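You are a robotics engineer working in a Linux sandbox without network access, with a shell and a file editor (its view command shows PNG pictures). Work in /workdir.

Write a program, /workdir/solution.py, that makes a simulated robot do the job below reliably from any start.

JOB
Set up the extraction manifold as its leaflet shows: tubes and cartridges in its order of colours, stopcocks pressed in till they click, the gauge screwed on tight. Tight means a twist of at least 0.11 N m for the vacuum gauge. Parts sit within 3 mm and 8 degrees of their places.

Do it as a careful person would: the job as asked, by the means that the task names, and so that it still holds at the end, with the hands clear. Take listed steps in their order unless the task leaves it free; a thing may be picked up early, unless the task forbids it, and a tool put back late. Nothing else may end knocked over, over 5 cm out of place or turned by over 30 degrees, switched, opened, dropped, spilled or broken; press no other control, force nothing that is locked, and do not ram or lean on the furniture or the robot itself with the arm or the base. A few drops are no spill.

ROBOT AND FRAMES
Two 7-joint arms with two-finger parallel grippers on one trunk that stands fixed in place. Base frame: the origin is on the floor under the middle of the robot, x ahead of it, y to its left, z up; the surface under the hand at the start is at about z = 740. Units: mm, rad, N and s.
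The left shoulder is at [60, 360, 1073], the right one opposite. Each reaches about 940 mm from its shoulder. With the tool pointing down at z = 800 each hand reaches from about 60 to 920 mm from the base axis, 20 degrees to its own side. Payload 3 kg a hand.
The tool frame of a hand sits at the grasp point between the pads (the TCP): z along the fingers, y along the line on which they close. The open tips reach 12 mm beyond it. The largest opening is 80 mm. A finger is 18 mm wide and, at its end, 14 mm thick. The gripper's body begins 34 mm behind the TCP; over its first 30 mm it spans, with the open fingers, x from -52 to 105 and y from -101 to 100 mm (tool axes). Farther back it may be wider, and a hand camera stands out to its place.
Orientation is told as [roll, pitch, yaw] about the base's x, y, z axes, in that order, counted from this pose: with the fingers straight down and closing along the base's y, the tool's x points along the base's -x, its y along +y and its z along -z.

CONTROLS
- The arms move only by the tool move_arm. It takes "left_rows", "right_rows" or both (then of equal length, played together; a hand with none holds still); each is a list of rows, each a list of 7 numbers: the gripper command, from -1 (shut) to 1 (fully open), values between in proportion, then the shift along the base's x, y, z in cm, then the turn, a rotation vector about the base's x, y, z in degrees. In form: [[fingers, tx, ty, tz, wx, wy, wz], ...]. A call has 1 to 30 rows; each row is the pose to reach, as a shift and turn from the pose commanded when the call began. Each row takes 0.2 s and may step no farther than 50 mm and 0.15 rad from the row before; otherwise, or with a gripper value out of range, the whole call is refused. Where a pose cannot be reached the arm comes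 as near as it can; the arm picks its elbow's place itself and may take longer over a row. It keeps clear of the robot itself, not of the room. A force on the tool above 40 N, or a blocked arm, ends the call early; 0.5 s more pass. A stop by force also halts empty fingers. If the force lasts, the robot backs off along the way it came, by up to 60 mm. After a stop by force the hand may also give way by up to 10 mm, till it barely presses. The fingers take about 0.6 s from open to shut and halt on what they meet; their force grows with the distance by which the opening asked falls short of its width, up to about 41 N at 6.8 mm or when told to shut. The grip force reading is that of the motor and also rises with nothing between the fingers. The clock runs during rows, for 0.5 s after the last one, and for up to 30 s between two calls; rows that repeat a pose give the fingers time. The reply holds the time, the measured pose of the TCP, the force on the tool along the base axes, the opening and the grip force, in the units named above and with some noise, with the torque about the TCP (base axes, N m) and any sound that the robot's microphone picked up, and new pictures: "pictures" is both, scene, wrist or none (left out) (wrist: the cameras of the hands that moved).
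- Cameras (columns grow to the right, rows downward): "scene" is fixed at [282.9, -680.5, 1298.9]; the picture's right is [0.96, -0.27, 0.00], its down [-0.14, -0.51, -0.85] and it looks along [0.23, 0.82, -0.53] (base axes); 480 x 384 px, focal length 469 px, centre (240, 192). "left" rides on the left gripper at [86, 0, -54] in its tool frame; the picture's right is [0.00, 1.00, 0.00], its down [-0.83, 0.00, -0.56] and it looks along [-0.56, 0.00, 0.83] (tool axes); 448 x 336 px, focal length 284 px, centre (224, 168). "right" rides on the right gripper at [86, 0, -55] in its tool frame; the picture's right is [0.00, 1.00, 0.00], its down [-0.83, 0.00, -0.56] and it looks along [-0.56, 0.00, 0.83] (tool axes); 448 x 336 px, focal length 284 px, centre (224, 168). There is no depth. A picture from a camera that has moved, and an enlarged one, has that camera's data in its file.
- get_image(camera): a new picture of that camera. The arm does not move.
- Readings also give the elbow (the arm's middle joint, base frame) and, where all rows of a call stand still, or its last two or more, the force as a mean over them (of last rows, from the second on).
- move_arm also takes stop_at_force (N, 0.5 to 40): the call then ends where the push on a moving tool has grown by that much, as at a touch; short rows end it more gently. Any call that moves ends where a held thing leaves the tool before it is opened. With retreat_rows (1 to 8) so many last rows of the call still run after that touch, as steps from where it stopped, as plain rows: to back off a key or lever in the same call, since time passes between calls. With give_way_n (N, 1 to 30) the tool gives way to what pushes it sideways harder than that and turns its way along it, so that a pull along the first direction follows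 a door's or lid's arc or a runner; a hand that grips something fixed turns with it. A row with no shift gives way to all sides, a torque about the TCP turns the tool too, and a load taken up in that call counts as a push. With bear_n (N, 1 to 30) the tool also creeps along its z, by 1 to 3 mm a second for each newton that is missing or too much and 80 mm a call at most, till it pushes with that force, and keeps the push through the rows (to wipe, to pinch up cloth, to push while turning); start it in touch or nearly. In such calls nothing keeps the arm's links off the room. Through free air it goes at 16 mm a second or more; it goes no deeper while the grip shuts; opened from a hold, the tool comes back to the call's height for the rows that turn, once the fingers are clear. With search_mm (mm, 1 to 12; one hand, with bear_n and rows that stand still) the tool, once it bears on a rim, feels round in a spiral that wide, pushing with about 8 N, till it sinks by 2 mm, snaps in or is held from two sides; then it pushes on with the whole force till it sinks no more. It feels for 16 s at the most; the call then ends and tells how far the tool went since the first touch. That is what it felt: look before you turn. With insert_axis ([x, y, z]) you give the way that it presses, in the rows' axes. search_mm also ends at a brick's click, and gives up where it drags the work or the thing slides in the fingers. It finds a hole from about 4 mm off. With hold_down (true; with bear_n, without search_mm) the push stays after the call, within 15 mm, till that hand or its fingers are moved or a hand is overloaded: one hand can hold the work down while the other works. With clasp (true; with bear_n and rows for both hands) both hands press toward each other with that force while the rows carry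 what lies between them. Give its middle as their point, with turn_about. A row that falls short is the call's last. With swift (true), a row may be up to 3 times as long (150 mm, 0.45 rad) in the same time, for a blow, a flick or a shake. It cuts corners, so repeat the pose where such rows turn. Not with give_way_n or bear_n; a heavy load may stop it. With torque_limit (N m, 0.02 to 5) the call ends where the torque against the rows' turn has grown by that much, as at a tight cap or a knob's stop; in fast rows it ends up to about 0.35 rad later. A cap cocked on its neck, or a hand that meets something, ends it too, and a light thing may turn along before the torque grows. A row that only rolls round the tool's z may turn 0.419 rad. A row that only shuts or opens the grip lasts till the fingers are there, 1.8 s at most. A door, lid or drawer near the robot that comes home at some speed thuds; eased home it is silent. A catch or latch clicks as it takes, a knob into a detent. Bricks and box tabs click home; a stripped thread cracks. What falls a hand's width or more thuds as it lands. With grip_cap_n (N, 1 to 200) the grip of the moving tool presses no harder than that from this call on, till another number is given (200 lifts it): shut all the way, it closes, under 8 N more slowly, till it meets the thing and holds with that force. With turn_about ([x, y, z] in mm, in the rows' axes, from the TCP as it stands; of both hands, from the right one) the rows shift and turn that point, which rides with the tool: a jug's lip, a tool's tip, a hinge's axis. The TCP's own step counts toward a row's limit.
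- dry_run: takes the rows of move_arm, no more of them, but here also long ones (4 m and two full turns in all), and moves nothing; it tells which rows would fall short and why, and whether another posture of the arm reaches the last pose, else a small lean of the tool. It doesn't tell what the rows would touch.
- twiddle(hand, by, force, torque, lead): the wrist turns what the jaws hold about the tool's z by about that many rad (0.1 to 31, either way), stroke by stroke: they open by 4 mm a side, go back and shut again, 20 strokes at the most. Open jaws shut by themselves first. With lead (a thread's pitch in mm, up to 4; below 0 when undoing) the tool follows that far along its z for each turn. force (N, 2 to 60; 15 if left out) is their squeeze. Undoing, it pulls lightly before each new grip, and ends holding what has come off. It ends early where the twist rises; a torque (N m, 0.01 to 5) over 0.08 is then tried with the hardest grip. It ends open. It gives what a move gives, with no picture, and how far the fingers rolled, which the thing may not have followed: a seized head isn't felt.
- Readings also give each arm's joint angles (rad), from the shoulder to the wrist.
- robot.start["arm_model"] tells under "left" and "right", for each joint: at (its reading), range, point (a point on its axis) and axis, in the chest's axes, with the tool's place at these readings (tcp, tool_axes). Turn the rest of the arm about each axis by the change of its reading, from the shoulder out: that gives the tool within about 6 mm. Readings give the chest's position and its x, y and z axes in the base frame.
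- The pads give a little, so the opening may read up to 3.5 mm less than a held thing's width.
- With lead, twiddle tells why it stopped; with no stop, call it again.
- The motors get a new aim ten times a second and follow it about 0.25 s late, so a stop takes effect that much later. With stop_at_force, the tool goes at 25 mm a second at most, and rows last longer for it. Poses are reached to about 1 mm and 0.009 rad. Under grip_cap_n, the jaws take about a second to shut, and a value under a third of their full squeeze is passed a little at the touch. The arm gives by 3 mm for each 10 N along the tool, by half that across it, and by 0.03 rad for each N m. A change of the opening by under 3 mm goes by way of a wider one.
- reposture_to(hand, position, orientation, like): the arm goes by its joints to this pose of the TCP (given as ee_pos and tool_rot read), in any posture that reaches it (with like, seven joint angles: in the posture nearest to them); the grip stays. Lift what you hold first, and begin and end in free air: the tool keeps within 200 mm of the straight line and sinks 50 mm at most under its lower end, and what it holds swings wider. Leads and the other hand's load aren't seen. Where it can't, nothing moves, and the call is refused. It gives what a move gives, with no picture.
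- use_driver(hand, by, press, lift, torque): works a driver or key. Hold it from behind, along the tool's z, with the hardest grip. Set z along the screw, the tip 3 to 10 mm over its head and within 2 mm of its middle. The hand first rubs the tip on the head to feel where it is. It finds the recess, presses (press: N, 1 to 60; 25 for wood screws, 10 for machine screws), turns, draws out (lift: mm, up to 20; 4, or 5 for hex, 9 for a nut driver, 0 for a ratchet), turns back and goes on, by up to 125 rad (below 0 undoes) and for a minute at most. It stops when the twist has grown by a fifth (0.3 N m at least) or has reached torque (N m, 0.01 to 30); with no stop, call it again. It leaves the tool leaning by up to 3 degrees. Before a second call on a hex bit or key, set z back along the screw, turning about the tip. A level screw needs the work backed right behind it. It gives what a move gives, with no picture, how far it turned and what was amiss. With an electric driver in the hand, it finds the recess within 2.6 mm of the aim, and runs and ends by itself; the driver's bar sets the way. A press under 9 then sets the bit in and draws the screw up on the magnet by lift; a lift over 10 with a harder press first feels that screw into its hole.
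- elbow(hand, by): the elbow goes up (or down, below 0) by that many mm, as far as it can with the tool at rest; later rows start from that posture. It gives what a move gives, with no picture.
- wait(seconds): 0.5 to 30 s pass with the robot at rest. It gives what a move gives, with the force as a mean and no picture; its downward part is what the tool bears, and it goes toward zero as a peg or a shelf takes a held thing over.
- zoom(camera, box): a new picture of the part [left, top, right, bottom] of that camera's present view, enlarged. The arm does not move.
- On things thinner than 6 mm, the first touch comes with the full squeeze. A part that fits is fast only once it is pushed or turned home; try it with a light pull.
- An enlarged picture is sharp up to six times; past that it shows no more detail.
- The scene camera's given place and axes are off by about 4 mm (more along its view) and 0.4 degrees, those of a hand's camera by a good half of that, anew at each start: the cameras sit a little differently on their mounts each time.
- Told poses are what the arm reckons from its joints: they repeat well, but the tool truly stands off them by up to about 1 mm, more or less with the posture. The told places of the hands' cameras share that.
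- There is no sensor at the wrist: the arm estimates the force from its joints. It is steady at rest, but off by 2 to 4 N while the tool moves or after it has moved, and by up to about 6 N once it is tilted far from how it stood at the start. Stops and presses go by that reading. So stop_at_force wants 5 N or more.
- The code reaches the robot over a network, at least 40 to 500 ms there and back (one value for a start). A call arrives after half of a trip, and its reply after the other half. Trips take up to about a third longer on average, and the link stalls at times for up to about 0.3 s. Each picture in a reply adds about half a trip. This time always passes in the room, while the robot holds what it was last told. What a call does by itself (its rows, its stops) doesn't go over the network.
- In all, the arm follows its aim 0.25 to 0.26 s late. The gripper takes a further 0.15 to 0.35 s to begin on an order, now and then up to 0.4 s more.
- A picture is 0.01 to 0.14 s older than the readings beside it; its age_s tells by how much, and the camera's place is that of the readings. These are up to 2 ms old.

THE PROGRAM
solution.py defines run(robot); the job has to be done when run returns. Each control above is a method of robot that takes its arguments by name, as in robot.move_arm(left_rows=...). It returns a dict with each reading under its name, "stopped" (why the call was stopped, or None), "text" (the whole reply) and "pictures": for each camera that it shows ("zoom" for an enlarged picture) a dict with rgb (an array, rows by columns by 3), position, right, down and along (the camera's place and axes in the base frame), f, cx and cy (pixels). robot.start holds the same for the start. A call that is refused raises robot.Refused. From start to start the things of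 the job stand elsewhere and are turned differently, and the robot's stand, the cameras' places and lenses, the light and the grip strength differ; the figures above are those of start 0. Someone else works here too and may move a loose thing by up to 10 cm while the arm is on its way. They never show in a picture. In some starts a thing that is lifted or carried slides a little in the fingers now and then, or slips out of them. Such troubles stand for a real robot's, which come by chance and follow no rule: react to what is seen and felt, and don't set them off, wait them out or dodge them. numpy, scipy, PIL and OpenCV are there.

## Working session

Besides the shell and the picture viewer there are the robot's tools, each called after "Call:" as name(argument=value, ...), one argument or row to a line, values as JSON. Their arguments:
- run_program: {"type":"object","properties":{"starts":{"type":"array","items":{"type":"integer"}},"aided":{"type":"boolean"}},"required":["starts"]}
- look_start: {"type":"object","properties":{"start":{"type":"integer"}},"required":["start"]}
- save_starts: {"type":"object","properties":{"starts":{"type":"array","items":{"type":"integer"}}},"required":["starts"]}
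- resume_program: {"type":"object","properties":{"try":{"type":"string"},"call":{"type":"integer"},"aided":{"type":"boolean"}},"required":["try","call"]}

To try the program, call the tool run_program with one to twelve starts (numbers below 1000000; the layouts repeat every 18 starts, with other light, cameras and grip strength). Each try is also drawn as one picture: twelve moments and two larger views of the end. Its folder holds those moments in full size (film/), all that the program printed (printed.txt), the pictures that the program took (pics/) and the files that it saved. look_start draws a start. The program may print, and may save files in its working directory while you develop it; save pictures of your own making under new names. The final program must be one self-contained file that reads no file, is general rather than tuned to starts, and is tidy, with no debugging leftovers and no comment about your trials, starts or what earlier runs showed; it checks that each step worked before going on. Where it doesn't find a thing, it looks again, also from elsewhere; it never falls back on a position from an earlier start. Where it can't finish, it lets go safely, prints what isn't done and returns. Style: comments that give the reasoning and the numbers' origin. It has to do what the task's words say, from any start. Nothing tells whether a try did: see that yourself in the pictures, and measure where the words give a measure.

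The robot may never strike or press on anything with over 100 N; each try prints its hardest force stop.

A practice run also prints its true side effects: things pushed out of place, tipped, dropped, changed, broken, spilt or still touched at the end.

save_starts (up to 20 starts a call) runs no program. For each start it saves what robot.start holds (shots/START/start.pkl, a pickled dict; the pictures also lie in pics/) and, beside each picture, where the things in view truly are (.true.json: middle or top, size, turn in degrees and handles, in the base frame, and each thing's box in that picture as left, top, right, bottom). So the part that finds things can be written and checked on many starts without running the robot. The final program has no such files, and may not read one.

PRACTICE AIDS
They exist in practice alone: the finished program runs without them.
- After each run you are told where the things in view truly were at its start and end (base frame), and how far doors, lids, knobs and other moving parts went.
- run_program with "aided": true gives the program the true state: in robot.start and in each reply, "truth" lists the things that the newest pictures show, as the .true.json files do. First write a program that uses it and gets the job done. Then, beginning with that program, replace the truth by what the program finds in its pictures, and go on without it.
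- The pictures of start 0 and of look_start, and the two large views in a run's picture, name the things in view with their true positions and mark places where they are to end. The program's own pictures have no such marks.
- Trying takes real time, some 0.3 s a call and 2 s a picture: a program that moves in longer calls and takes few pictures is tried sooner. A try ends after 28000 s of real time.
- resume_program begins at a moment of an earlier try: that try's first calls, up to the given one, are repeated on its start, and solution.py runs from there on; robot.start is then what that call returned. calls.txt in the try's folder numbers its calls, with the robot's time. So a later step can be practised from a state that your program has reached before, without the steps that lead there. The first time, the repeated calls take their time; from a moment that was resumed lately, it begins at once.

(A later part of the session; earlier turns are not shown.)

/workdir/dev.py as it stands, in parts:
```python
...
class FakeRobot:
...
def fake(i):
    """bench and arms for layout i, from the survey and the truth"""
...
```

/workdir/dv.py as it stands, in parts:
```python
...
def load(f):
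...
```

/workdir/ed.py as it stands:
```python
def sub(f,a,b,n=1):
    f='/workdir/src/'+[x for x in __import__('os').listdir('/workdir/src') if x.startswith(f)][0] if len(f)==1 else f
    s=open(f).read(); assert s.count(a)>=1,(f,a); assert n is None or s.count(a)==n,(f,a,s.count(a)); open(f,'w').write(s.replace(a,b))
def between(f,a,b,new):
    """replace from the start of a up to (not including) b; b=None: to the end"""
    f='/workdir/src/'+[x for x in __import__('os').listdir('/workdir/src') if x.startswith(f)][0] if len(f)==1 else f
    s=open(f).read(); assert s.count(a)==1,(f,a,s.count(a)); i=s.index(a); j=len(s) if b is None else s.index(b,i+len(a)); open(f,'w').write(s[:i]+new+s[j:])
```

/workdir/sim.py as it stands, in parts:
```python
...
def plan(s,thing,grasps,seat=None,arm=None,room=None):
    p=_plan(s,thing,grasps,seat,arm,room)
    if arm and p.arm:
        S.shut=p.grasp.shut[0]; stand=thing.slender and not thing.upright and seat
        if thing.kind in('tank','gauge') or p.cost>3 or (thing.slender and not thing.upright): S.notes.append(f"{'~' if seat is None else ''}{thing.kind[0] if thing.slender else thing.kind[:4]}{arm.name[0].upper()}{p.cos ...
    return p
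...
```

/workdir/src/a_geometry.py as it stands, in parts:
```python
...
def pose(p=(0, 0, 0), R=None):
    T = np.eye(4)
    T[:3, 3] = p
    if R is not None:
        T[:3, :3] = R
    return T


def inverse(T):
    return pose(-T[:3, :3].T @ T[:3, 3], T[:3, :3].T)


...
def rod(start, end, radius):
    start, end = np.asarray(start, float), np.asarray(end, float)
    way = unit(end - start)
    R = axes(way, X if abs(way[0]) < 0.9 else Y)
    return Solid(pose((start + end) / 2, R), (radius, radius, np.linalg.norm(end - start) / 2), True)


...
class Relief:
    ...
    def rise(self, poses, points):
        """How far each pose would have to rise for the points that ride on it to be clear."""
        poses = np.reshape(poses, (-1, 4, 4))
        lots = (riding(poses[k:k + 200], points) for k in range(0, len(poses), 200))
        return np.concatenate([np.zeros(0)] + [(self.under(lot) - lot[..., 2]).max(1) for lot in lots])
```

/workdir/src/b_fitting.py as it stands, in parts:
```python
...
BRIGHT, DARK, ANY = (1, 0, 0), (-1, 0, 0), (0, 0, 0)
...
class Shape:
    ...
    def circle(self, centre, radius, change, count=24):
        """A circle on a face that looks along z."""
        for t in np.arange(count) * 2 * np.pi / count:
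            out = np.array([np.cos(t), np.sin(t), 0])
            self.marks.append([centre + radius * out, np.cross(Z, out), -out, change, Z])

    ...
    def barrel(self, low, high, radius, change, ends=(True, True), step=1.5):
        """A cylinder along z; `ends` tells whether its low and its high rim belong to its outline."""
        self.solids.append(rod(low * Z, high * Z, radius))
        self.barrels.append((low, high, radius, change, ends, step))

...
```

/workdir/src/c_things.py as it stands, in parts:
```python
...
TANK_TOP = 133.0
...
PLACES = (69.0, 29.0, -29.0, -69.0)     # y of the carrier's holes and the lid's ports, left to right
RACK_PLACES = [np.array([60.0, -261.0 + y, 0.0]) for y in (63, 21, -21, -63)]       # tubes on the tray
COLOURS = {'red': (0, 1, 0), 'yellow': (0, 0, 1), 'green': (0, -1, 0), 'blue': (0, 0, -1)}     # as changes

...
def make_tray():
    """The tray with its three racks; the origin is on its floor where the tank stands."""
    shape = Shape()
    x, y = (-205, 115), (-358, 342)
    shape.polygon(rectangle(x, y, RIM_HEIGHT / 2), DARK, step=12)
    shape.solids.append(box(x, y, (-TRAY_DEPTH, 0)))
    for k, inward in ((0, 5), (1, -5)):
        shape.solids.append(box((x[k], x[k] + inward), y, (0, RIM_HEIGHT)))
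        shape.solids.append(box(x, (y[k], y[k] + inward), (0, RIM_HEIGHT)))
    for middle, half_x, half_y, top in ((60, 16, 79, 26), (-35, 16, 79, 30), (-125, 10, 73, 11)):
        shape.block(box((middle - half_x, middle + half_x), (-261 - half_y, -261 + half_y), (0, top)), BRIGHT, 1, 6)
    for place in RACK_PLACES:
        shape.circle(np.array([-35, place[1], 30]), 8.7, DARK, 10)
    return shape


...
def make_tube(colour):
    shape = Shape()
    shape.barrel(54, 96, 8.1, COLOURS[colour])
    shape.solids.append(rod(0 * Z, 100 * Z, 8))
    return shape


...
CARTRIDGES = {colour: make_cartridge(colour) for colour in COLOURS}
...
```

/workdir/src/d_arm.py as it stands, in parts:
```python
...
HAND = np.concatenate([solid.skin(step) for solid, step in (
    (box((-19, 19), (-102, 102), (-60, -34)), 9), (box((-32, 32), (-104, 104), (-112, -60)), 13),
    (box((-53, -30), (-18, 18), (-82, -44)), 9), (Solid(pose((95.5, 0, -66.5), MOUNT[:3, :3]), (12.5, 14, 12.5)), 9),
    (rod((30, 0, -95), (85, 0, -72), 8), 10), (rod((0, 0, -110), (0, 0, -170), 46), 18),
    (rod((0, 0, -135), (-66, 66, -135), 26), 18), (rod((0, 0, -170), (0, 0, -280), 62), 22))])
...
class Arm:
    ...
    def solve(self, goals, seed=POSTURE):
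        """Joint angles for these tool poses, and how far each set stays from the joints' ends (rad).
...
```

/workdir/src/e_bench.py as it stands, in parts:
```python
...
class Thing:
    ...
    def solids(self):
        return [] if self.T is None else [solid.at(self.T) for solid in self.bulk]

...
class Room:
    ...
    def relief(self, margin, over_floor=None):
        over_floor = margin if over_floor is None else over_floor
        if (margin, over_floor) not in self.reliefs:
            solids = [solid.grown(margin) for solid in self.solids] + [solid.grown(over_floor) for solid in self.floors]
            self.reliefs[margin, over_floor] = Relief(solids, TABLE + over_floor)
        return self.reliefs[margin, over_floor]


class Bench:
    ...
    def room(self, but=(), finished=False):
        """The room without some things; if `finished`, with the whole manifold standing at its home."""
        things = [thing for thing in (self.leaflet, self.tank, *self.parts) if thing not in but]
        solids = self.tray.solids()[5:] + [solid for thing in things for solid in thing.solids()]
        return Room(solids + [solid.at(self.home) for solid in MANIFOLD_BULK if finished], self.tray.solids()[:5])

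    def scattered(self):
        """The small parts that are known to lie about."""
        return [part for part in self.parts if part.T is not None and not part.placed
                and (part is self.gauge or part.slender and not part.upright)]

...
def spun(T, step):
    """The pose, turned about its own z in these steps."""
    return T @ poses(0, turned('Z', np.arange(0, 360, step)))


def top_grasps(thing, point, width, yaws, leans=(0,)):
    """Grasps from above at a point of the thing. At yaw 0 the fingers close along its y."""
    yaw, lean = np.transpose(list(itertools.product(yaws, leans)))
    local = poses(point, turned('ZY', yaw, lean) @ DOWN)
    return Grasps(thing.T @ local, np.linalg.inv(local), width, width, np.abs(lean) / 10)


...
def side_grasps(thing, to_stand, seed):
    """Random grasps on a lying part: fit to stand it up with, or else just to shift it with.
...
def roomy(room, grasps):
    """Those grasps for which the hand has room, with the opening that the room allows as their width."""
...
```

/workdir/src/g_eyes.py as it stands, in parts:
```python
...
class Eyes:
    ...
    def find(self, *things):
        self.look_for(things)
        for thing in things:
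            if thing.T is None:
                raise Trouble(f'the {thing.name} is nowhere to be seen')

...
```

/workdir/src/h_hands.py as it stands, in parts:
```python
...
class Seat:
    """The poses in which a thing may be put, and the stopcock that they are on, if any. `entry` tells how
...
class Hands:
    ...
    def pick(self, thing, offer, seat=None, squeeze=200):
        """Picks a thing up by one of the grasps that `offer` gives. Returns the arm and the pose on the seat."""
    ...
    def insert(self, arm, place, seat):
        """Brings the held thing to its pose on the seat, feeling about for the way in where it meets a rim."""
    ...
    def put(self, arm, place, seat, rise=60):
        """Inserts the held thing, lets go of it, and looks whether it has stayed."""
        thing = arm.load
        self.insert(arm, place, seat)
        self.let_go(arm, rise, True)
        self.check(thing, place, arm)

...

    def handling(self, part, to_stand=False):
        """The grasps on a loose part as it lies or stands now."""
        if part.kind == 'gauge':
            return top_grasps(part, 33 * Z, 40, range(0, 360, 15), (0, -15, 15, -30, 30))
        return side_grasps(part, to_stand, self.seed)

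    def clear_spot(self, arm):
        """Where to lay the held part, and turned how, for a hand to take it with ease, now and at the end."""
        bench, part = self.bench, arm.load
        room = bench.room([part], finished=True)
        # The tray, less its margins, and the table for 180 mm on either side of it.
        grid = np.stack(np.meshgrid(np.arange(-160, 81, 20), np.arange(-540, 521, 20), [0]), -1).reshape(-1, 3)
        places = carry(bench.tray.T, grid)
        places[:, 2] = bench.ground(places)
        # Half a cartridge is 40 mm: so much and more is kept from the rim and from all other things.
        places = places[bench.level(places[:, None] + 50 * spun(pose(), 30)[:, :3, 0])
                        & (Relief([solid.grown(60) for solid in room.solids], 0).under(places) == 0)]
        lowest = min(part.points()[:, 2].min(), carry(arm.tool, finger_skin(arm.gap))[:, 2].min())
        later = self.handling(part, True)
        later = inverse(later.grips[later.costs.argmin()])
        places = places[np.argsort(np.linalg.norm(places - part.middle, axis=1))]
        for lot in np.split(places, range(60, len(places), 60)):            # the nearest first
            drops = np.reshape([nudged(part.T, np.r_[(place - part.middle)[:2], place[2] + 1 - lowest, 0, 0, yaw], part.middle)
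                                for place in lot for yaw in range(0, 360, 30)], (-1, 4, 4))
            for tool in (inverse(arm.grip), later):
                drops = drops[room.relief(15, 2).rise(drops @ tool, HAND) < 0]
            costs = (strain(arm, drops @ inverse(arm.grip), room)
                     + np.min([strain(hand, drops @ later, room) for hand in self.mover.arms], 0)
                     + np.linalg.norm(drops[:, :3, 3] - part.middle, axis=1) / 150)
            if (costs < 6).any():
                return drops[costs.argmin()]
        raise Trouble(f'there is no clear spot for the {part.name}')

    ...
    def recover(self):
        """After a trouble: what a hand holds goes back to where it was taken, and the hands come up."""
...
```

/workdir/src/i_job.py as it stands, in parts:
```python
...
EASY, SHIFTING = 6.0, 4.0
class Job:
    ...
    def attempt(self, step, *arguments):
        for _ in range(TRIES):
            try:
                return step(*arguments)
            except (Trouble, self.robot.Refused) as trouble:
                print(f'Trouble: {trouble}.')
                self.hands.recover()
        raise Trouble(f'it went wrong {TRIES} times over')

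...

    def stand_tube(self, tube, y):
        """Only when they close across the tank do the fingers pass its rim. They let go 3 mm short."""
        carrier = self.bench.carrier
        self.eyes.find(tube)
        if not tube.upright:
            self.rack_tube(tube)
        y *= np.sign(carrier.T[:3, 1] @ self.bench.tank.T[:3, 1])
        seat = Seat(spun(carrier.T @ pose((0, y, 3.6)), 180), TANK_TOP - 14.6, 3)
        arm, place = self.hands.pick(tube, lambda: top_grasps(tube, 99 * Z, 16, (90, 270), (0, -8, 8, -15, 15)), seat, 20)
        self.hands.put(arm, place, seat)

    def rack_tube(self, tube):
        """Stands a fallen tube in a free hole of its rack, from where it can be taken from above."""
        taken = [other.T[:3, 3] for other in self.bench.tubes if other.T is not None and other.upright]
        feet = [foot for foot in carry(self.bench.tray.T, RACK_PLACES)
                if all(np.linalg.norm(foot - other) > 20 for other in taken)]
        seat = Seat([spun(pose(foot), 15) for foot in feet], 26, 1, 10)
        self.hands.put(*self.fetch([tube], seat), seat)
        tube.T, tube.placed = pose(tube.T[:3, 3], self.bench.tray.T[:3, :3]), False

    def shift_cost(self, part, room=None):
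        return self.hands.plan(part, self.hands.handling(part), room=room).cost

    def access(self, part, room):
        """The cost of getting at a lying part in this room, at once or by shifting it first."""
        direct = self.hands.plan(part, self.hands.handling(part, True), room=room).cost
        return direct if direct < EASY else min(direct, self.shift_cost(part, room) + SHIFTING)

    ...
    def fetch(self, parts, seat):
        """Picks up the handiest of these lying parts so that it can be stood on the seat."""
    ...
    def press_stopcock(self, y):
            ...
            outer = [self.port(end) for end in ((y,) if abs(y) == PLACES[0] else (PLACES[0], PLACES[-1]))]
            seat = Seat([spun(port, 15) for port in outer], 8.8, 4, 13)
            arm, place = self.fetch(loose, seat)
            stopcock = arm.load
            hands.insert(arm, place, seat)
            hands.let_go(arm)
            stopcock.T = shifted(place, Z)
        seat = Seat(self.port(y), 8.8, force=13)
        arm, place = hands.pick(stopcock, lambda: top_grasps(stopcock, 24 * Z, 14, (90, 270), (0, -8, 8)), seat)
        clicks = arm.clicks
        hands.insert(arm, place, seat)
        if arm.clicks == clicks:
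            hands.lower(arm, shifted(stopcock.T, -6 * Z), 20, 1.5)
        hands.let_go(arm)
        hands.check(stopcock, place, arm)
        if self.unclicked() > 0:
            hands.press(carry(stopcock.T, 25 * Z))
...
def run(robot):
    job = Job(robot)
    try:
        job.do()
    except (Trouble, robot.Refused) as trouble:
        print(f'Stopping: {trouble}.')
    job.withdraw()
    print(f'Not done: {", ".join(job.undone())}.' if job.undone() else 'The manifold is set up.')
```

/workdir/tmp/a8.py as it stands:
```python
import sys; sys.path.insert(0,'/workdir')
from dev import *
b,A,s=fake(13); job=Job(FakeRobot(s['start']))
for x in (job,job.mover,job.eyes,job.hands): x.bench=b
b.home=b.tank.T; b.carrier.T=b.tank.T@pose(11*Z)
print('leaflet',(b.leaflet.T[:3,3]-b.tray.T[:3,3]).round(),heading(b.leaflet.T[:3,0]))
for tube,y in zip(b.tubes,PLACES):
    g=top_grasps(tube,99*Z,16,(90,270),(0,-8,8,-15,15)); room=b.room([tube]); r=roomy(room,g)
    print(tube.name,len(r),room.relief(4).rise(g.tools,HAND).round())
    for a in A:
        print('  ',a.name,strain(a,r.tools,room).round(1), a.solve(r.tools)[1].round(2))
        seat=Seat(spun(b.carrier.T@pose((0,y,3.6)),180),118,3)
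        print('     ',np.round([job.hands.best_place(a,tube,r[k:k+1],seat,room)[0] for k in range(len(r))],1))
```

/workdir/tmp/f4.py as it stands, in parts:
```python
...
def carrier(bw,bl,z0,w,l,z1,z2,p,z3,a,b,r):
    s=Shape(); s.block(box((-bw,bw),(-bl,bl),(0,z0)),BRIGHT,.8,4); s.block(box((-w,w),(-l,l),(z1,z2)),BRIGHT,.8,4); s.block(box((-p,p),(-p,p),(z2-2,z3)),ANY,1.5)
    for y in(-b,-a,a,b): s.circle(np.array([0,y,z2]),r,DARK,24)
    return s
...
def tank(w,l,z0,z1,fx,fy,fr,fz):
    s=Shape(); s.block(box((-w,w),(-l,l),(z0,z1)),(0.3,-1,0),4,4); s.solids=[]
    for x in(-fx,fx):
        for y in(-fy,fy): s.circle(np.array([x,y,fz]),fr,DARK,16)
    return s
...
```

View /workdir/tmp/a1.png

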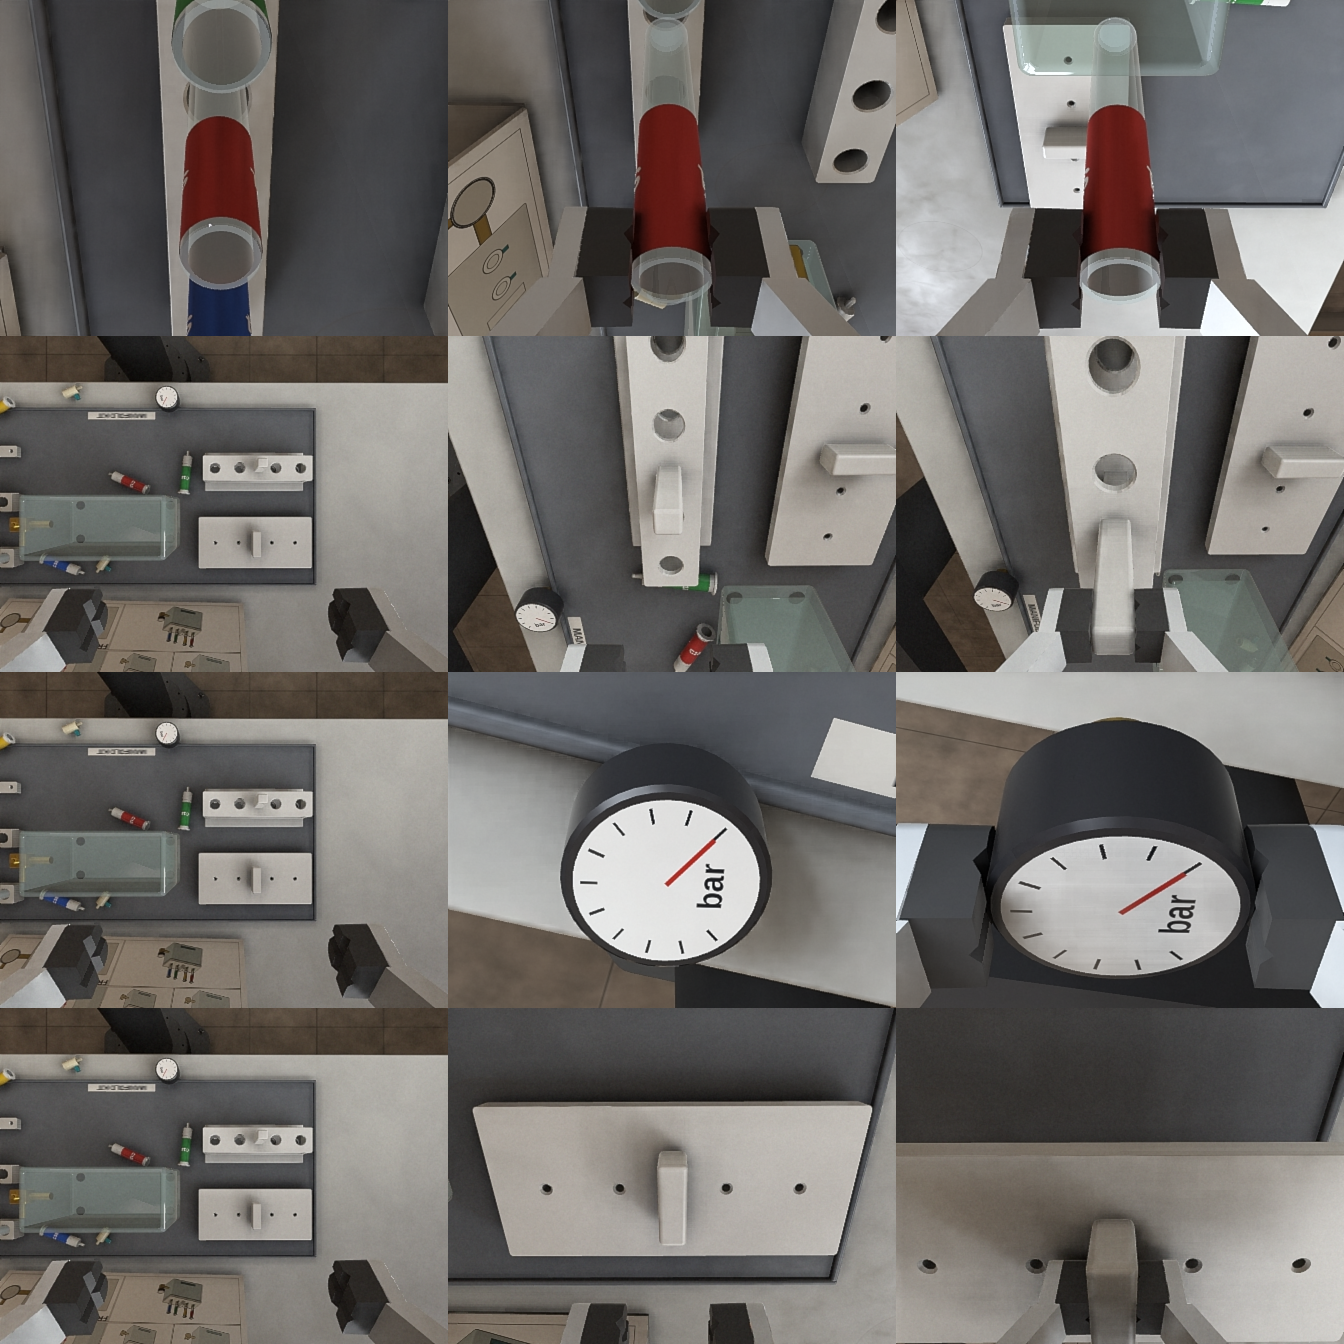

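```bash
cd /workdir/tmp && python a8.py; sed -n 30,80p ../dev.py; python - <<'E'
import json,glob
for i in range(18):
    t=json.load(open(glob.glob(f'/workdir/shots/{i}/pics/*scene*.true.json')[0]))
    t=t if isinstance(t,list) else t.get('things',t)
    print(i,[(x['name'][:3],[round(c) for c in x.get('centre',x.get('middle'))]) for x in t if 'collection' in x['name'] or 'tank' in x['name']])
E
```

```text
leaflet [159.  67.  -6.] 1.1906973888469439
red tube 8 [-47. -41. -57. -21. -50. -10.   4. -31.  17. -28.]
   left [inf inf inf inf inf inf inf inf] [-1.   -1.   -1.   -1.   -1.   -1.    0.01 -1.  ]
      [0. 0. 0. 0. 0. 0. 0. 0.]
   right [0.2 2.6 1.  0.  1.4 0.  1.7 0.2] [0.38 0.16 0.3  0.44 0.29 0.48 0.23 0.41]
      [inf inf inf inf inf inf inf inf]
yellow tube 10 [-39. -43. -32. -36. -28. -39. -44. -32. -40. -28.]
   left [inf inf inf inf inf inf inf inf inf inf] [-1. -1. -1. -1. -1. -1. -1. -1. -1. -1.]
      [0. 0. 0. 0. 0. 0. 0. 0. 0. 0.]
   right [0.  2.  0.  0.  0.8 3.1 0.  0.6 inf 0. ] [0.47 0.22 0.41 0.52 0.35 0.1  0.56 0.34 0.02 0.48]
      [inf inf inf 3.6 inf 3.6 inf inf inf inf]
green tube 10 [-39. -44. -32. -40. -28. -39. -43. -32. -36. -28.]
   left [inf inf inf inf inf inf inf inf inf inf] [-1. -1. -1. -1. -1. -1. -1. -1. -1. -1.]
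      [ 0.  0.  0.  0.  0.  0. inf  0. inf  0.]
   right [0.  1.5 0.  0.  0.1 2.6 0.  0.  inf 0. ] [0.55 0.27 0.49 0.59 0.41 0.15 0.62 0.44 0.06 0.54]
      [2.2 2.2 3.4 1.2 3.4 1.2 0.4 3.2 0.4 3.2]
blue tube 10 [-39. -44. -32. -49. -28. -47. -41. -57. -21. -68.]
   left [inf inf inf inf inf inf inf inf inf inf] [-1. -1. -1. -1. -1. -1. -1. -1. -1. -1.]
      [ 0.  0.  0.  0.  0.  0. inf  0. inf  0.]
   right [0.  0.9 0.  0.  0.  2.1 0.  0.  3.  0. ] [0.61 0.33 0.57 0.65 0.48 0.2  0.66 0.52 0.1  0.61]
      [0.6 0.6 1.7 0.1 1.7 0.1 0.1 2.4 0.1 2.4]
        c=s['pictures'][h]
        T,q=fit(_pads(s[h+'_finger_gap']),pose(),[View(c,NOM,np.percentile(c['rgb'],95)*np.ones(3))],7,(3,3,3,.25,.25,.25),pivot=NOM[:3,3],rounds=4)
        M[h]=inverse(T)@NOM
    return M
def vw(run,n,M,white=(210,210,210)):
    c,s=ld(run,n); h=which(c,s); return View(c,told(s,h)@M[h],white)
def asview(d,M=None,white=(210,210,210)):
    cam=d['tool']@M[d['hand']] if M else d['camera']
    v=View(d,cam,white,[Solid(*s) for s in d.get('screens',())]); v.hand=d.get('hand')
    if 'clear' in d: v.clear=d['clear']
    return v
def survey(i):
    f=[g for r in ('009','010','011') for g in glob.glob(f'/workdir/runs/{r}_start{i}/log.pkl')][0]
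    log=pickle.load(open(f,'rb'))[0]; M={}
    for h in ['left','right']:
        d=log['views']['fing'+h]
        T,q=fit(_pads(d['gap']),pose(),[View(d,NOM,np.percentile(d['rgb'],95)*np.ones(3))],7,(3,3,3,.25,.25,.25),pivot=NOM[:3,3],rounds=4)
        M[h]=inverse(T)@NOM
    log['M']=M
    log['V']={n:asview(d,M) for n,d in log['views'].items()}
    log['things']=lambda n:[t for t in log['truth'].values() if n in t['name']]
    return log
def survey2(i):
    s=survey(i); b=pickle.load(open(f'/workdir/tmp/big{i}.pkl','rb')); s.update(b); W={}
    P=np.concatenate([carry(b['tray'],[(-35+dx,-261+y,30) for dx in(-12,0,12) for y in(-42,0,42)]),carry(b['lid'],[(x,y,17.5) for x in(-30,30) for y in(-80,-50,50,80)])])
    for h,n in(('left','overL'),('right','overR')):
        v=s['V'][n]; W[h]=np.median(sample(v.rgb,v.pixels(P[v.shows(P)])),0)
    s['W']=W; s['V']={n:asview(d,s['M'],W[d['hand']]) for n,d in s['views'].items()}
    return s
def screens_of(s):
    K=s['tray']
    return [x.at(s['tank']) for x in TANK_BULK]+[x.at(s['leaflet']) for x in LEAFLET.solids]+[x.at(s['lid']) for x in LID.solids]+[x.at(s['carrier']) for x in CARRIER.solids]+[x.at(s['gauge']) for x in GAUGE.solids]+[x.at(K) for x in TRAY.solids[5:]]+[rod(carry(K,p),carry(K,p+100*Z),9) for p in RACK_PLACES]
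def true_parts(i):
    """lying parts from vision, corrected by the truth"""
    tr,hits=pickle.load(open(f'/workdir/tmp/hits{i}.pkl','rb')); parts=pickle.load(open(f'/workdir/tmp/parts{i}.pkl','rb')); out=[]
    for k,(t,(kind,T)) in enumerate(zip(tr,parts)):
        c=(5,0,8) if kind=='stopcock' else (0,0,29.5)
        if np.linalg.norm((carry(T,c)-t['centre'])[:2])>10 or kind!='stopcock':
            H=[h for h in hits[k] if np.linalg.norm((carry(h[2],c)-t['centre'])[:2])<8]; T2=max(H,key=lambda h:h[1])[2]
            if angle(T2[:3,2],T[:3,2])>30: T=T2
        a=T[:3,2]; a=unit(a*(1,1,0))*np.sin(np.radians(t['tilt']))+Z*np.cos(np.radians(t['tilt']))
        R=axes(a,T[:3,0]); out.append((kind,pose(np.array(t['centre'])-R@c,R)))
    return out
class FakeRobot:
    def __init__(s,start): s.start=start
    def get_image(s,camera): return s.start
def fake(i):
    """bench and arms for layout i, from the survey and the truth"""
    s=survey2(i); b=Bench(); K=pose(s['kit']); r=FakeRobot(s['start'])
    b.tray.T=K; b.tank.T=K.copy(); b.leaflet.T=s['leaflet']; b.lid.T=s['lid']; b.carrier.T=s['carrier']; b.gauge.T=s['gauge']
    sc=iter(b.stopcocks)
0 [('col', [610, -174, 796]), ('col', [610, -90, 796]), ('col', [610, -216, 796]), ('col', [610, -132, 796]), ('man', [550, 79, 812])]
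1 [('col', [610, -174, 796]), ('col', [610, -90, 796]), ('col', [610, -216, 796]), ('col', [610, -132, 796]), ('man', [550, 79, 812])]
2 [('col', [610, -174, 796]), ('col', [610, -90, 796]), ('col', [610, -216, 796]), ('col', [610, -132, 796]), ('man', [550, 79, 812])]
3 [('col', [560, -224, 796]), ('col', [560, -140, 796]), ('col', [560, -266, 796]), ('col', [560, -182, 796]), ('man', [500, 29, 812])]
4 [('col', [710, -124, 796]), ('col', [710, -40, 796]), ('col', [710, -166, 796]), ('col', [710, -82, 796]), ('man', [650, 129, 812])]
5 [('col', [560, -124, 796]), ('col', [560, -40, 796]), ('col', [560, -166, 796]), ('col', [560, -82, 796]), ('man', [500, 129, 812])]
6 [('col', [660, -174, 796]), ('col', [660, -90, 796]), ('col', [660, -216, 796]), ('col', [660, -132, 796]), ('man', [600, 79, 812])]
7 [('col', [660, -124, 796]), ('col', [660, -40, 796]), ('col', [660, -166, 796]), ('col', [660, -82, 796]), ('man', [600, 129, 812])]
8 [('col', [710, -224, 796]), ('col', [710, -140, 796]), ('col', [710, -266, 796]), ('col', [710, -182, 796]), ('man', [650, 29, 812])]
9 [('col', [560, -274, 796]), ('col', [560, -190, 796]), ('col', [560, -316, 796]), ('col', [560, -232, 796]), ('man', [500, -21, 812])]
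10 [('col', [710, -174, 796]), ('col', [710, -90, 796]), ('col', [710, -216, 796]), ('col', [710, -132, 796]), ('man', [650, 79, 812])]
11 [('col', [610, -174, 796]), ('col', [610, -90, 796]), ('col', [610, -216, 796]), ('col', [610, -132, 796])]
12 [('col', [660, -274, 796]), ('col', [660, -190, 796]), ('col', [660, -316, 796]), ('col', [660, -232, 796]), ('man', [600, -21, 812])]
13 [('col', [760, -174, 796]), ('col', [760, -90, 796]), ('col', [760, -216, 796]), ('col', [760, -132, 796]), ('man', [700, 79, 812])]
14 [('col', [560, -174, 796]), ('col', [560, -90, 796]), ('col', [560, -216, 796]), ('col', [560, -132, 796]), ('man', [500, 79, 812])]
15 [('col', [560, -74, 796]), ('col', [560, 10, 796]), ('col', [560, -116, 796]), ('col', [560, -32, 796]), ('man', [500, 179, 812])]
16 [('col', [560, -274, 796]), ('col', [560, -190, 796]), ('col', [560, -316, 796]), ('col', [560, -232, 796]), ('man', [500, -21, 812])]
17 [('col', [560, -274, 796]), ('col', [560, -190, 796]), ('col', [560, -316, 796]), ('col', [560, -232, 796]), ('man', [500, -21, 812])]
```

```bash
cd /workdir/tmp && cat >> a8.py <<'E'
tube=b.tubes[0]; room=b.room([tube]); a=A[1]
for yaw in (90,270,75,105,255,285):
  for lean in (0,-15,15,-20,20,-25,25):
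    g=top_grasps(tube,99*Z,16,(yaw,),(lean,))
    tools=spun(b.carrier.T@pose((0,69,3.6)),180)@inverse(g.grips[0]); k=np.argmax(tools[:,1,2]) if lean else 0
    for k in (0,1):
      if tools[k,1,2]>-.01 and yaw in(90,270): print(yaw,lean,tools[k,:3,2].round(2),tools[k,:3,0].round(2),'rise',room.relief(4).rise(tools[k],HAND).round(),a.solve([tools[k]])[1].round(2),a.solve([tools[k]])[0].round(2), 'pick',len(roomy(room,g)))
E
python a8.py | tail -20
```

```text
   left [inf inf inf inf inf inf inf inf inf inf] [-1. -1. -1. -1. -1. -1. -1. -1. -1. -1.]
      [ 0.  0.  0.  0.  0.  0. inf  0. inf  0.]
   right [0.  0.9 0.  0.  0.  2.1 0.  0.  3.  0. ] [0.61 0.33 0.57 0.65 0.48 0.2  0.66 0.52 0.1  0.61]
      [0.6 0.6 1.7 0.1 1.7 0.1 0.1 2.4 0.1 2.4]
90 0 [ 0.  0. -1.] [-0. -1.  0.] rise [-11.] [-1.] [[ 0.69  1.37  0.03  0.38 -0.03  1.36 -0.87]] pick 1
90 0 [ 0.  0. -1.] [0. 1. 0.] rise [-11.] [-1.] [[ 0.7   1.37 -0.01  0.39  0.01  1.36  2.27]] pick 1
90 -15 [ 0.    0.26 -0.97] [-0.   -0.97 -0.26] rise [3.] [0.02] [[ 0.63  1.24  0.08  0.67  0.15  1.08 -0.98]] pick 1
90 15 [ 0.    0.26 -0.97] [0.   0.97 0.26] rise [-5.] [-0.06] [[ 0.66  1.24 -0.01  0.67  0.25  1.08  2.13]] pick 1
90 -20 [ 0.    0.34 -0.94] [-0.   -0.94 -0.34] rise [12.] [0.08] [[ 0.6   1.16  0.1   0.84  0.23  0.94 -1.06]] pick 1
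90 20 [ 0.    0.34 -0.94] [0.   0.94 0.34] rise [0.] [0.03] [[ 0.66  1.16 -0.01  0.84  0.35  0.96  2.05]] pick 1
90 -25 [ 0.    0.42 -0.91] [-0.   -0.91 -0.42] rise [22.] [0.14] [[ 0.58  1.12  0.12  0.95  0.33  0.85 -1.14]] pick 1
90 25 [ 0.    0.42 -0.91] [0.   0.91 0.42] rise [6.] [0.12] [[ 0.65  1.11 -0.    0.94  0.46  0.87  1.95]] pick 1
270 0 [ 0.  0. -1.] [0. 1. 0.] rise [-11.] [-1.] [[ 0.7   1.37 -0.01  0.39  0.01  1.36  2.27]] pick 1
270 0 [ 0.  0. -1.] [-0. -1.  0.] rise [-11.] [-1.] [[ 0.69  1.37  0.03  0.38 -0.03  1.36 -0.87]] pick 1
270 -15 [ 0.    0.26 -0.97] [-0.   -0.97 -0.26] rise [3.] [0.02] [[ 0.63  1.24  0.08  0.67  0.15  1.08 -0.98]] pick 0
270 15 [ 0.    0.26 -0.97] [0.   0.97 0.26] rise [-5.] [-0.06] [[ 0.66  1.24 -0.01  0.67  0.25  1.08  2.13]] pick 1
270 -20 [ 0.    0.34 -0.94] [-0.   -0.94 -0.34] rise [12.] [0.08] [[ 0.6   1.16  0.1   0.84  0.23  0.94 -1.06]] pick 0
270 20 [ 0.    0.34 -0.94] [0.   0.94 0.34] rise [0.] [0.03] [[ 0.66  1.16 -0.01  0.84  0.35  0.96  2.05]] pick 1
270 -25 [ 0.    0.42 -0.91] [-0.   -0.91 -0.42] rise [22.] [0.14] [[ 0.58  1.12  0.12  0.95  0.33  0.85 -1.14]] pick 0
270 25 [ 0.    0.42 -0.91] [0.   0.91 0.42] rise [6.] [0.12] [[ 0.65  1.11 -0.    0.94  0.46  0.87  1.95]] pick 1
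```

```bash
cd /workdir && python - <<'E'
from ed import *
sub('c','''RACK_PLACES = [np.array([60.0, -261.0 + y, 0.0]) for y in (63, 21, -21, -63)]       # tubes on the tray
''','''# The floors of the holes on the tray: in the rack that holds the tubes, and in the empty block before it.
RACK_PLACES = np.array([(60.0, y - 261, 0) for y in (63, 21, -21, -63)])
BLOCK_PLACES = RACK_PLACES + (-95, 0, 0)
''')
sub('c','''    for place in RACK_PLACES:
        shape.circle(np.array([-35, place[1], 30]), 8.7, DARK, 10)''','''    for x, y, _ in BLOCK_PLACES:
        shape.circle(np.array([x, y, 30]), 8.7, DARK, 10)''')
sub('c','''    shape.barrel(54, 96, 8.1, COLOURS[colour])
    shape.solids.append(rod(0 * Z, 100 * Z, 8))''','''    shape.barrel(54, 96, 8.1, COLOURS[colour])
    shape.barrel(0, 54, 8, ANY, (True, False), 3)           # clear glass, which shows faintly
    shape.solids.append(rod(96 * Z, 100 * Z, 8))''')
between('i','    def stand_tube(self, tube, y):','    def shift_cost(','''    def stand_tube(self, tube, y):
        """Only when they close across the tank do the fingers pass its rim. They let go 3 mm short."""
        carrier, hands = self.bench.carrier, self.hands
        y *= np.sign(carrier.T[:3, 1] @ self.bench.tank.T[:3, 1])
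        seat = Seat(spun(carrier.T @ pose((0, y, 3.6)), 180), TANK_TOP - 14.6, 3)
        self.eyes.find(tube)
        if not tube.upright:
            self.rack_tube(tube, BLOCK_PLACES)
        if hands.plan(tube, hands.handling(tube), seat).cost > EASY:
            self.rack_tube(tube, BLOCK_PLACES[:1])
        hands.put(*hands.pick(tube, lambda: hands.handling(tube), seat, 20), seat)

    def rack_tube(self, tube, holes):
        """Stands a tube in the empty block: one that has fallen, or one that the other hand must take over."""
        tray = self.bench.tray.T
        seat = Seat([spun(tray @ pose(hole), 15) for hole in holes], 30, force=10)
        self.hands.put(*self.fetch([tube], seat), seat)
        tube.T, tube.placed = pose(tube.T[:3, 3], tray[:3, :3]), False

''')
between('h','    def handling(self, part','    def clear_spot(','''    def handling(self, part, to_stand=False):
        """The grasps on a loose part as it lies or stands now."""
        if part.kind == 'gauge':
            return top_grasps(part, 33 * Z, 40, range(0, 360, 15), (0, -15, 15, -30, 30))
        if not part.upright:
            return side_grasps(part, to_stand, self.seed)
        if part.kind == 'tube':
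            return top_grasps(part, 99 * Z, 16, (90, 270), (0, -8, 8, -15, 15))
        if part.kind == 'stopcock':
            return top_grasps(part, 24 * Z, 14, (90, 270), (0, -8, 8))
        return top_grasps(part, 46 * Z, 15.6, range(0, 360, 15), (-60, -75))        # from the side, under the flange

''')
sub('i',"lambda: top_grasps(stopcock, 24 * Z, 14, (90, 270), (0, -8, 8)), seat)","lambda: hands.handling(stopcock), seat)")
sub('i','''            except (Trouble, self.robot.Refused) as trouble:
                print(f'Trouble: {trouble}.')
                self.hands.recover()''','''            except Exception as trouble:            # a refused call or a failed fit is a trouble like any other
                print(f'Trouble: {trouble}.')
                self.hands.recover()''')
sub('i','''    except (Trouble, robot.Refused) as trouble:
        print(f'Stopping''','''    except Exception as trouble:
        print(f'Stopping''')
E
python - <<'E'
import sys; sys.path.insert(0,'/workdir')
from dev import *
th=Thing('cartridge',CARTRIDGES['red'],'red'); th.T=pose()
g=top_grasps(th,46*Z,15.6,(0,),(-60,60)); print(g.tools[:,:3,2],g.tools[:,:3,0], g.grips[:,:3,2])
E
(OMP_NUM_THREADS=1 python sim.py 13 > tmp/s13.txt 2>&1 &) ; OMP_NUM_THREADS=1 python sim.py 5; sleep 20; cat tmp/s13.txt
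```

```text
[[ 0.87  0.   -0.5 ]
 [-0.87  0.   -0.5 ]] [[-0.5   0.   -0.87]
 [-0.5   0.    0.87]] [[-0.87  0.   -0.5 ]
 [ 0.87  0.   -0.5 ]]
Trouble: no hand has room to take the stopcock.
Trouble: no hand has room to take the stopcock.
Trouble: no hand has room to take the stopcock.
Trouble: no hand has room to take the stopcock.
Trouble: no hand has room to take the stopcock.
5 [500. 158.] FAIL it went wrong 5 times over [('stopcock', array([ -94., -402.]), -107), ('stopcock', array([-140.,  200.]), 30), ('stopcock', array([-181., -257.]), 68), ('stopcock', array([  30., -182.]), -78), ('red cartridge', array([-182., -375.]), 106), ('yellow cartridge', array([  90., -382.]), -168), ('green cartridge', array([-152.,   76.]), -50), ('blue cartridge', array([-123., -153.]), -8), ('gauge', array([-189.,  -52.]), 80)] cpu 46 t 248 carrL6 tankR2 ~sR2 tankR2
```

```bash
cd /workdir && cat tmp/s13.txt; python - <<'E'
from ed import *
sub('h','''        if part.kind == 'stopcock':
            return top_grasps(part, 24 * Z, 14, (90, 270), (0, -8, 8))
        return top_grasps(part, 46 * Z, 15.6, range(0, 360, 15), (-60, -75))        # from the side, under the flange
''','''        return top_grasps(part, 24 * Z, 14, (90, 270), (0, -8, 8))          # a stopcock, clear of its handle
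''')
E
cat > tmp/a11.py <<'E'
import sys; sys.path.insert(0,'/workdir')
from dev import *
b,A,s=fake(5); job=Job(FakeRobot(s['start']))
for x in (job,job.mover,job.eyes,job.hands): x.bench=b
b.home=b.tank.T; b.carrier.T=b.tank.T@pose(11*Z)
for tube,y in zip(b.tubes,PLACES): tube.T=b.carrier.T@pose((0,y,3.6))
contents, loose = [b.tank, b.carrier, *b.tubes], [b.lid, *b.scattered()]
later, now, bare = b.room(loose, True), b.room(loose), b.room(loose + contents)
for p in b.scattered():
    print(p.name,(p.middle-b.tray.T[:3,3]).round(),[round(job.access(p,r),1) for r in (later,bare)],[round(job.shift_cost(p,r),1) for r in (later,now,bare)])
E
python tmp/a11.py
```

```text
stopcock [ -94. -402.    1.] [np.float64(3.7), np.float64(3.7)] [np.float64(2.3), np.float64(2.3), np.float64(2.3)]
stopcock [-94.  -2.   7.] [np.float64(10.1), np.float64(1.8)] [np.float64(6.1), np.float64(6.1), np.float64(2.4)]
stopcock [-181. -257.    7.] [np.float64(3.8), np.float64(3.8)] [np.float64(3.6), np.float64(3.6), np.float64(3.6)]
stopcock [  30. -182.    7.] [np.float64(11.7), np.float64(8.2)] [np.float64(7.7), np.float64(7.7), np.float64(4.2)]
red cartridge [-182. -375.    9.] [np.float64(3.8), np.float64(3.8)] [np.float64(2.3), np.float64(2.3), np.float64(2.3)]
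yellow cartridge [  90. -382.    3.] [np.float64(6.9), np.float64(6.9)] [np.float64(4.7), np.float64(4.7), np.float64(4.7)]
green cartridge [-152.   76.    9.] [np.float64(6.5), np.float64(1.9)] [np.float64(2.5), np.float64(2.5), np.float64(2.5)]
blue cartridge [-123. -153.    9.] [np.float64(5.1), np.float64(2.2)] [np.float64(3.5), np.float64(3.5), np.float64(2.4)]
gauge [-189.  -52.    1.] [np.float64(3.1), np.float64(3.1)] [np.float64(3.1), np.float64(3.1), np.float64(3.1)]
```

```bash
cd /workdir && cat tmp/s13.txt; cat >> tmp/a11.py <<'E'
print('lid',(b.lid.T-b.tray.T)[:3,3],'leaflet',(b.leaflet.T-b.tray.T)[:3,3])
for p in contents[1:]: p.T=None
places = np.array([b.tray.T @ pose((x, y, 0)) for x, y in itertools.product(range(-140, 61, 10), range(-100, 231, 10))])
free = b.room([b.tank]).relief(12, -1).rise(places, b.tank.skin) < 0
print('\n'.join(''.join('.#'[int(not f)] for f in r) for r in free.reshape(21,-1)))
p=b.stopcocks[3]
for q in places[free][::5]:
    b.tank.T=q; print((q-b.tray.T)[:2,3],round(job.shift_cost(p),1),round(job.shift_cost(b.stopcocks[1]),1))
E
python tmp/a11.py | tail -n +10
```

```text
13 [700. 108.] ok cpu 104 t 738 tR6 tR3 tankL2 ~sR4 tankL2 sR2 sL3 sR2 sL4 sL4 sR4 sR5 cL3 cR3 cR5 cL5 gaugR3
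lid [ 37.04 229.75   0.06] leaflet [164.88   8.25  -4.88]
#################################.
#################################.
################################..
###############################...
##############################....
#############################.....
############################......
###########################.......
##################################
##################################
##################################
#####...#...######################
#####........#####################
######.......#####################
######.......#####################
#####........#####################
#####........#####################
######.......#####################
######.......#####################
#####........#####################
#####........#####################
[-140.  230.] 4.2 2.4
[-110.  220.] 4.2 2.4
[-100.  230.] 4.2 2.4
[-90. 230.] 4.2 2.4
[-80. 220.] 4.2 2.4
[-70. 200.] 4.2 2.4
[-30. -40.] 6.1 inf
[-20. -50.] inf 10.2
[-20.   0.] 4.5 10.2
[-10. -20.] inf 7.6
[  0. -40.] inf 7.1
[ 0. 10.] 5.3 7.1
[ 10. -20.] inf 5.8
[ 20. -50.] inf 4.4
[20.  0.] inf 5.5
[ 30. -20.] inf 4.4
[ 40. -40.] inf 4.3
[40. 10.] inf 4.3
[ 50. -20.] inf 3.6
[ 60. -50.] inf 2.4
[60.  0.] 13.5 2.4
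```

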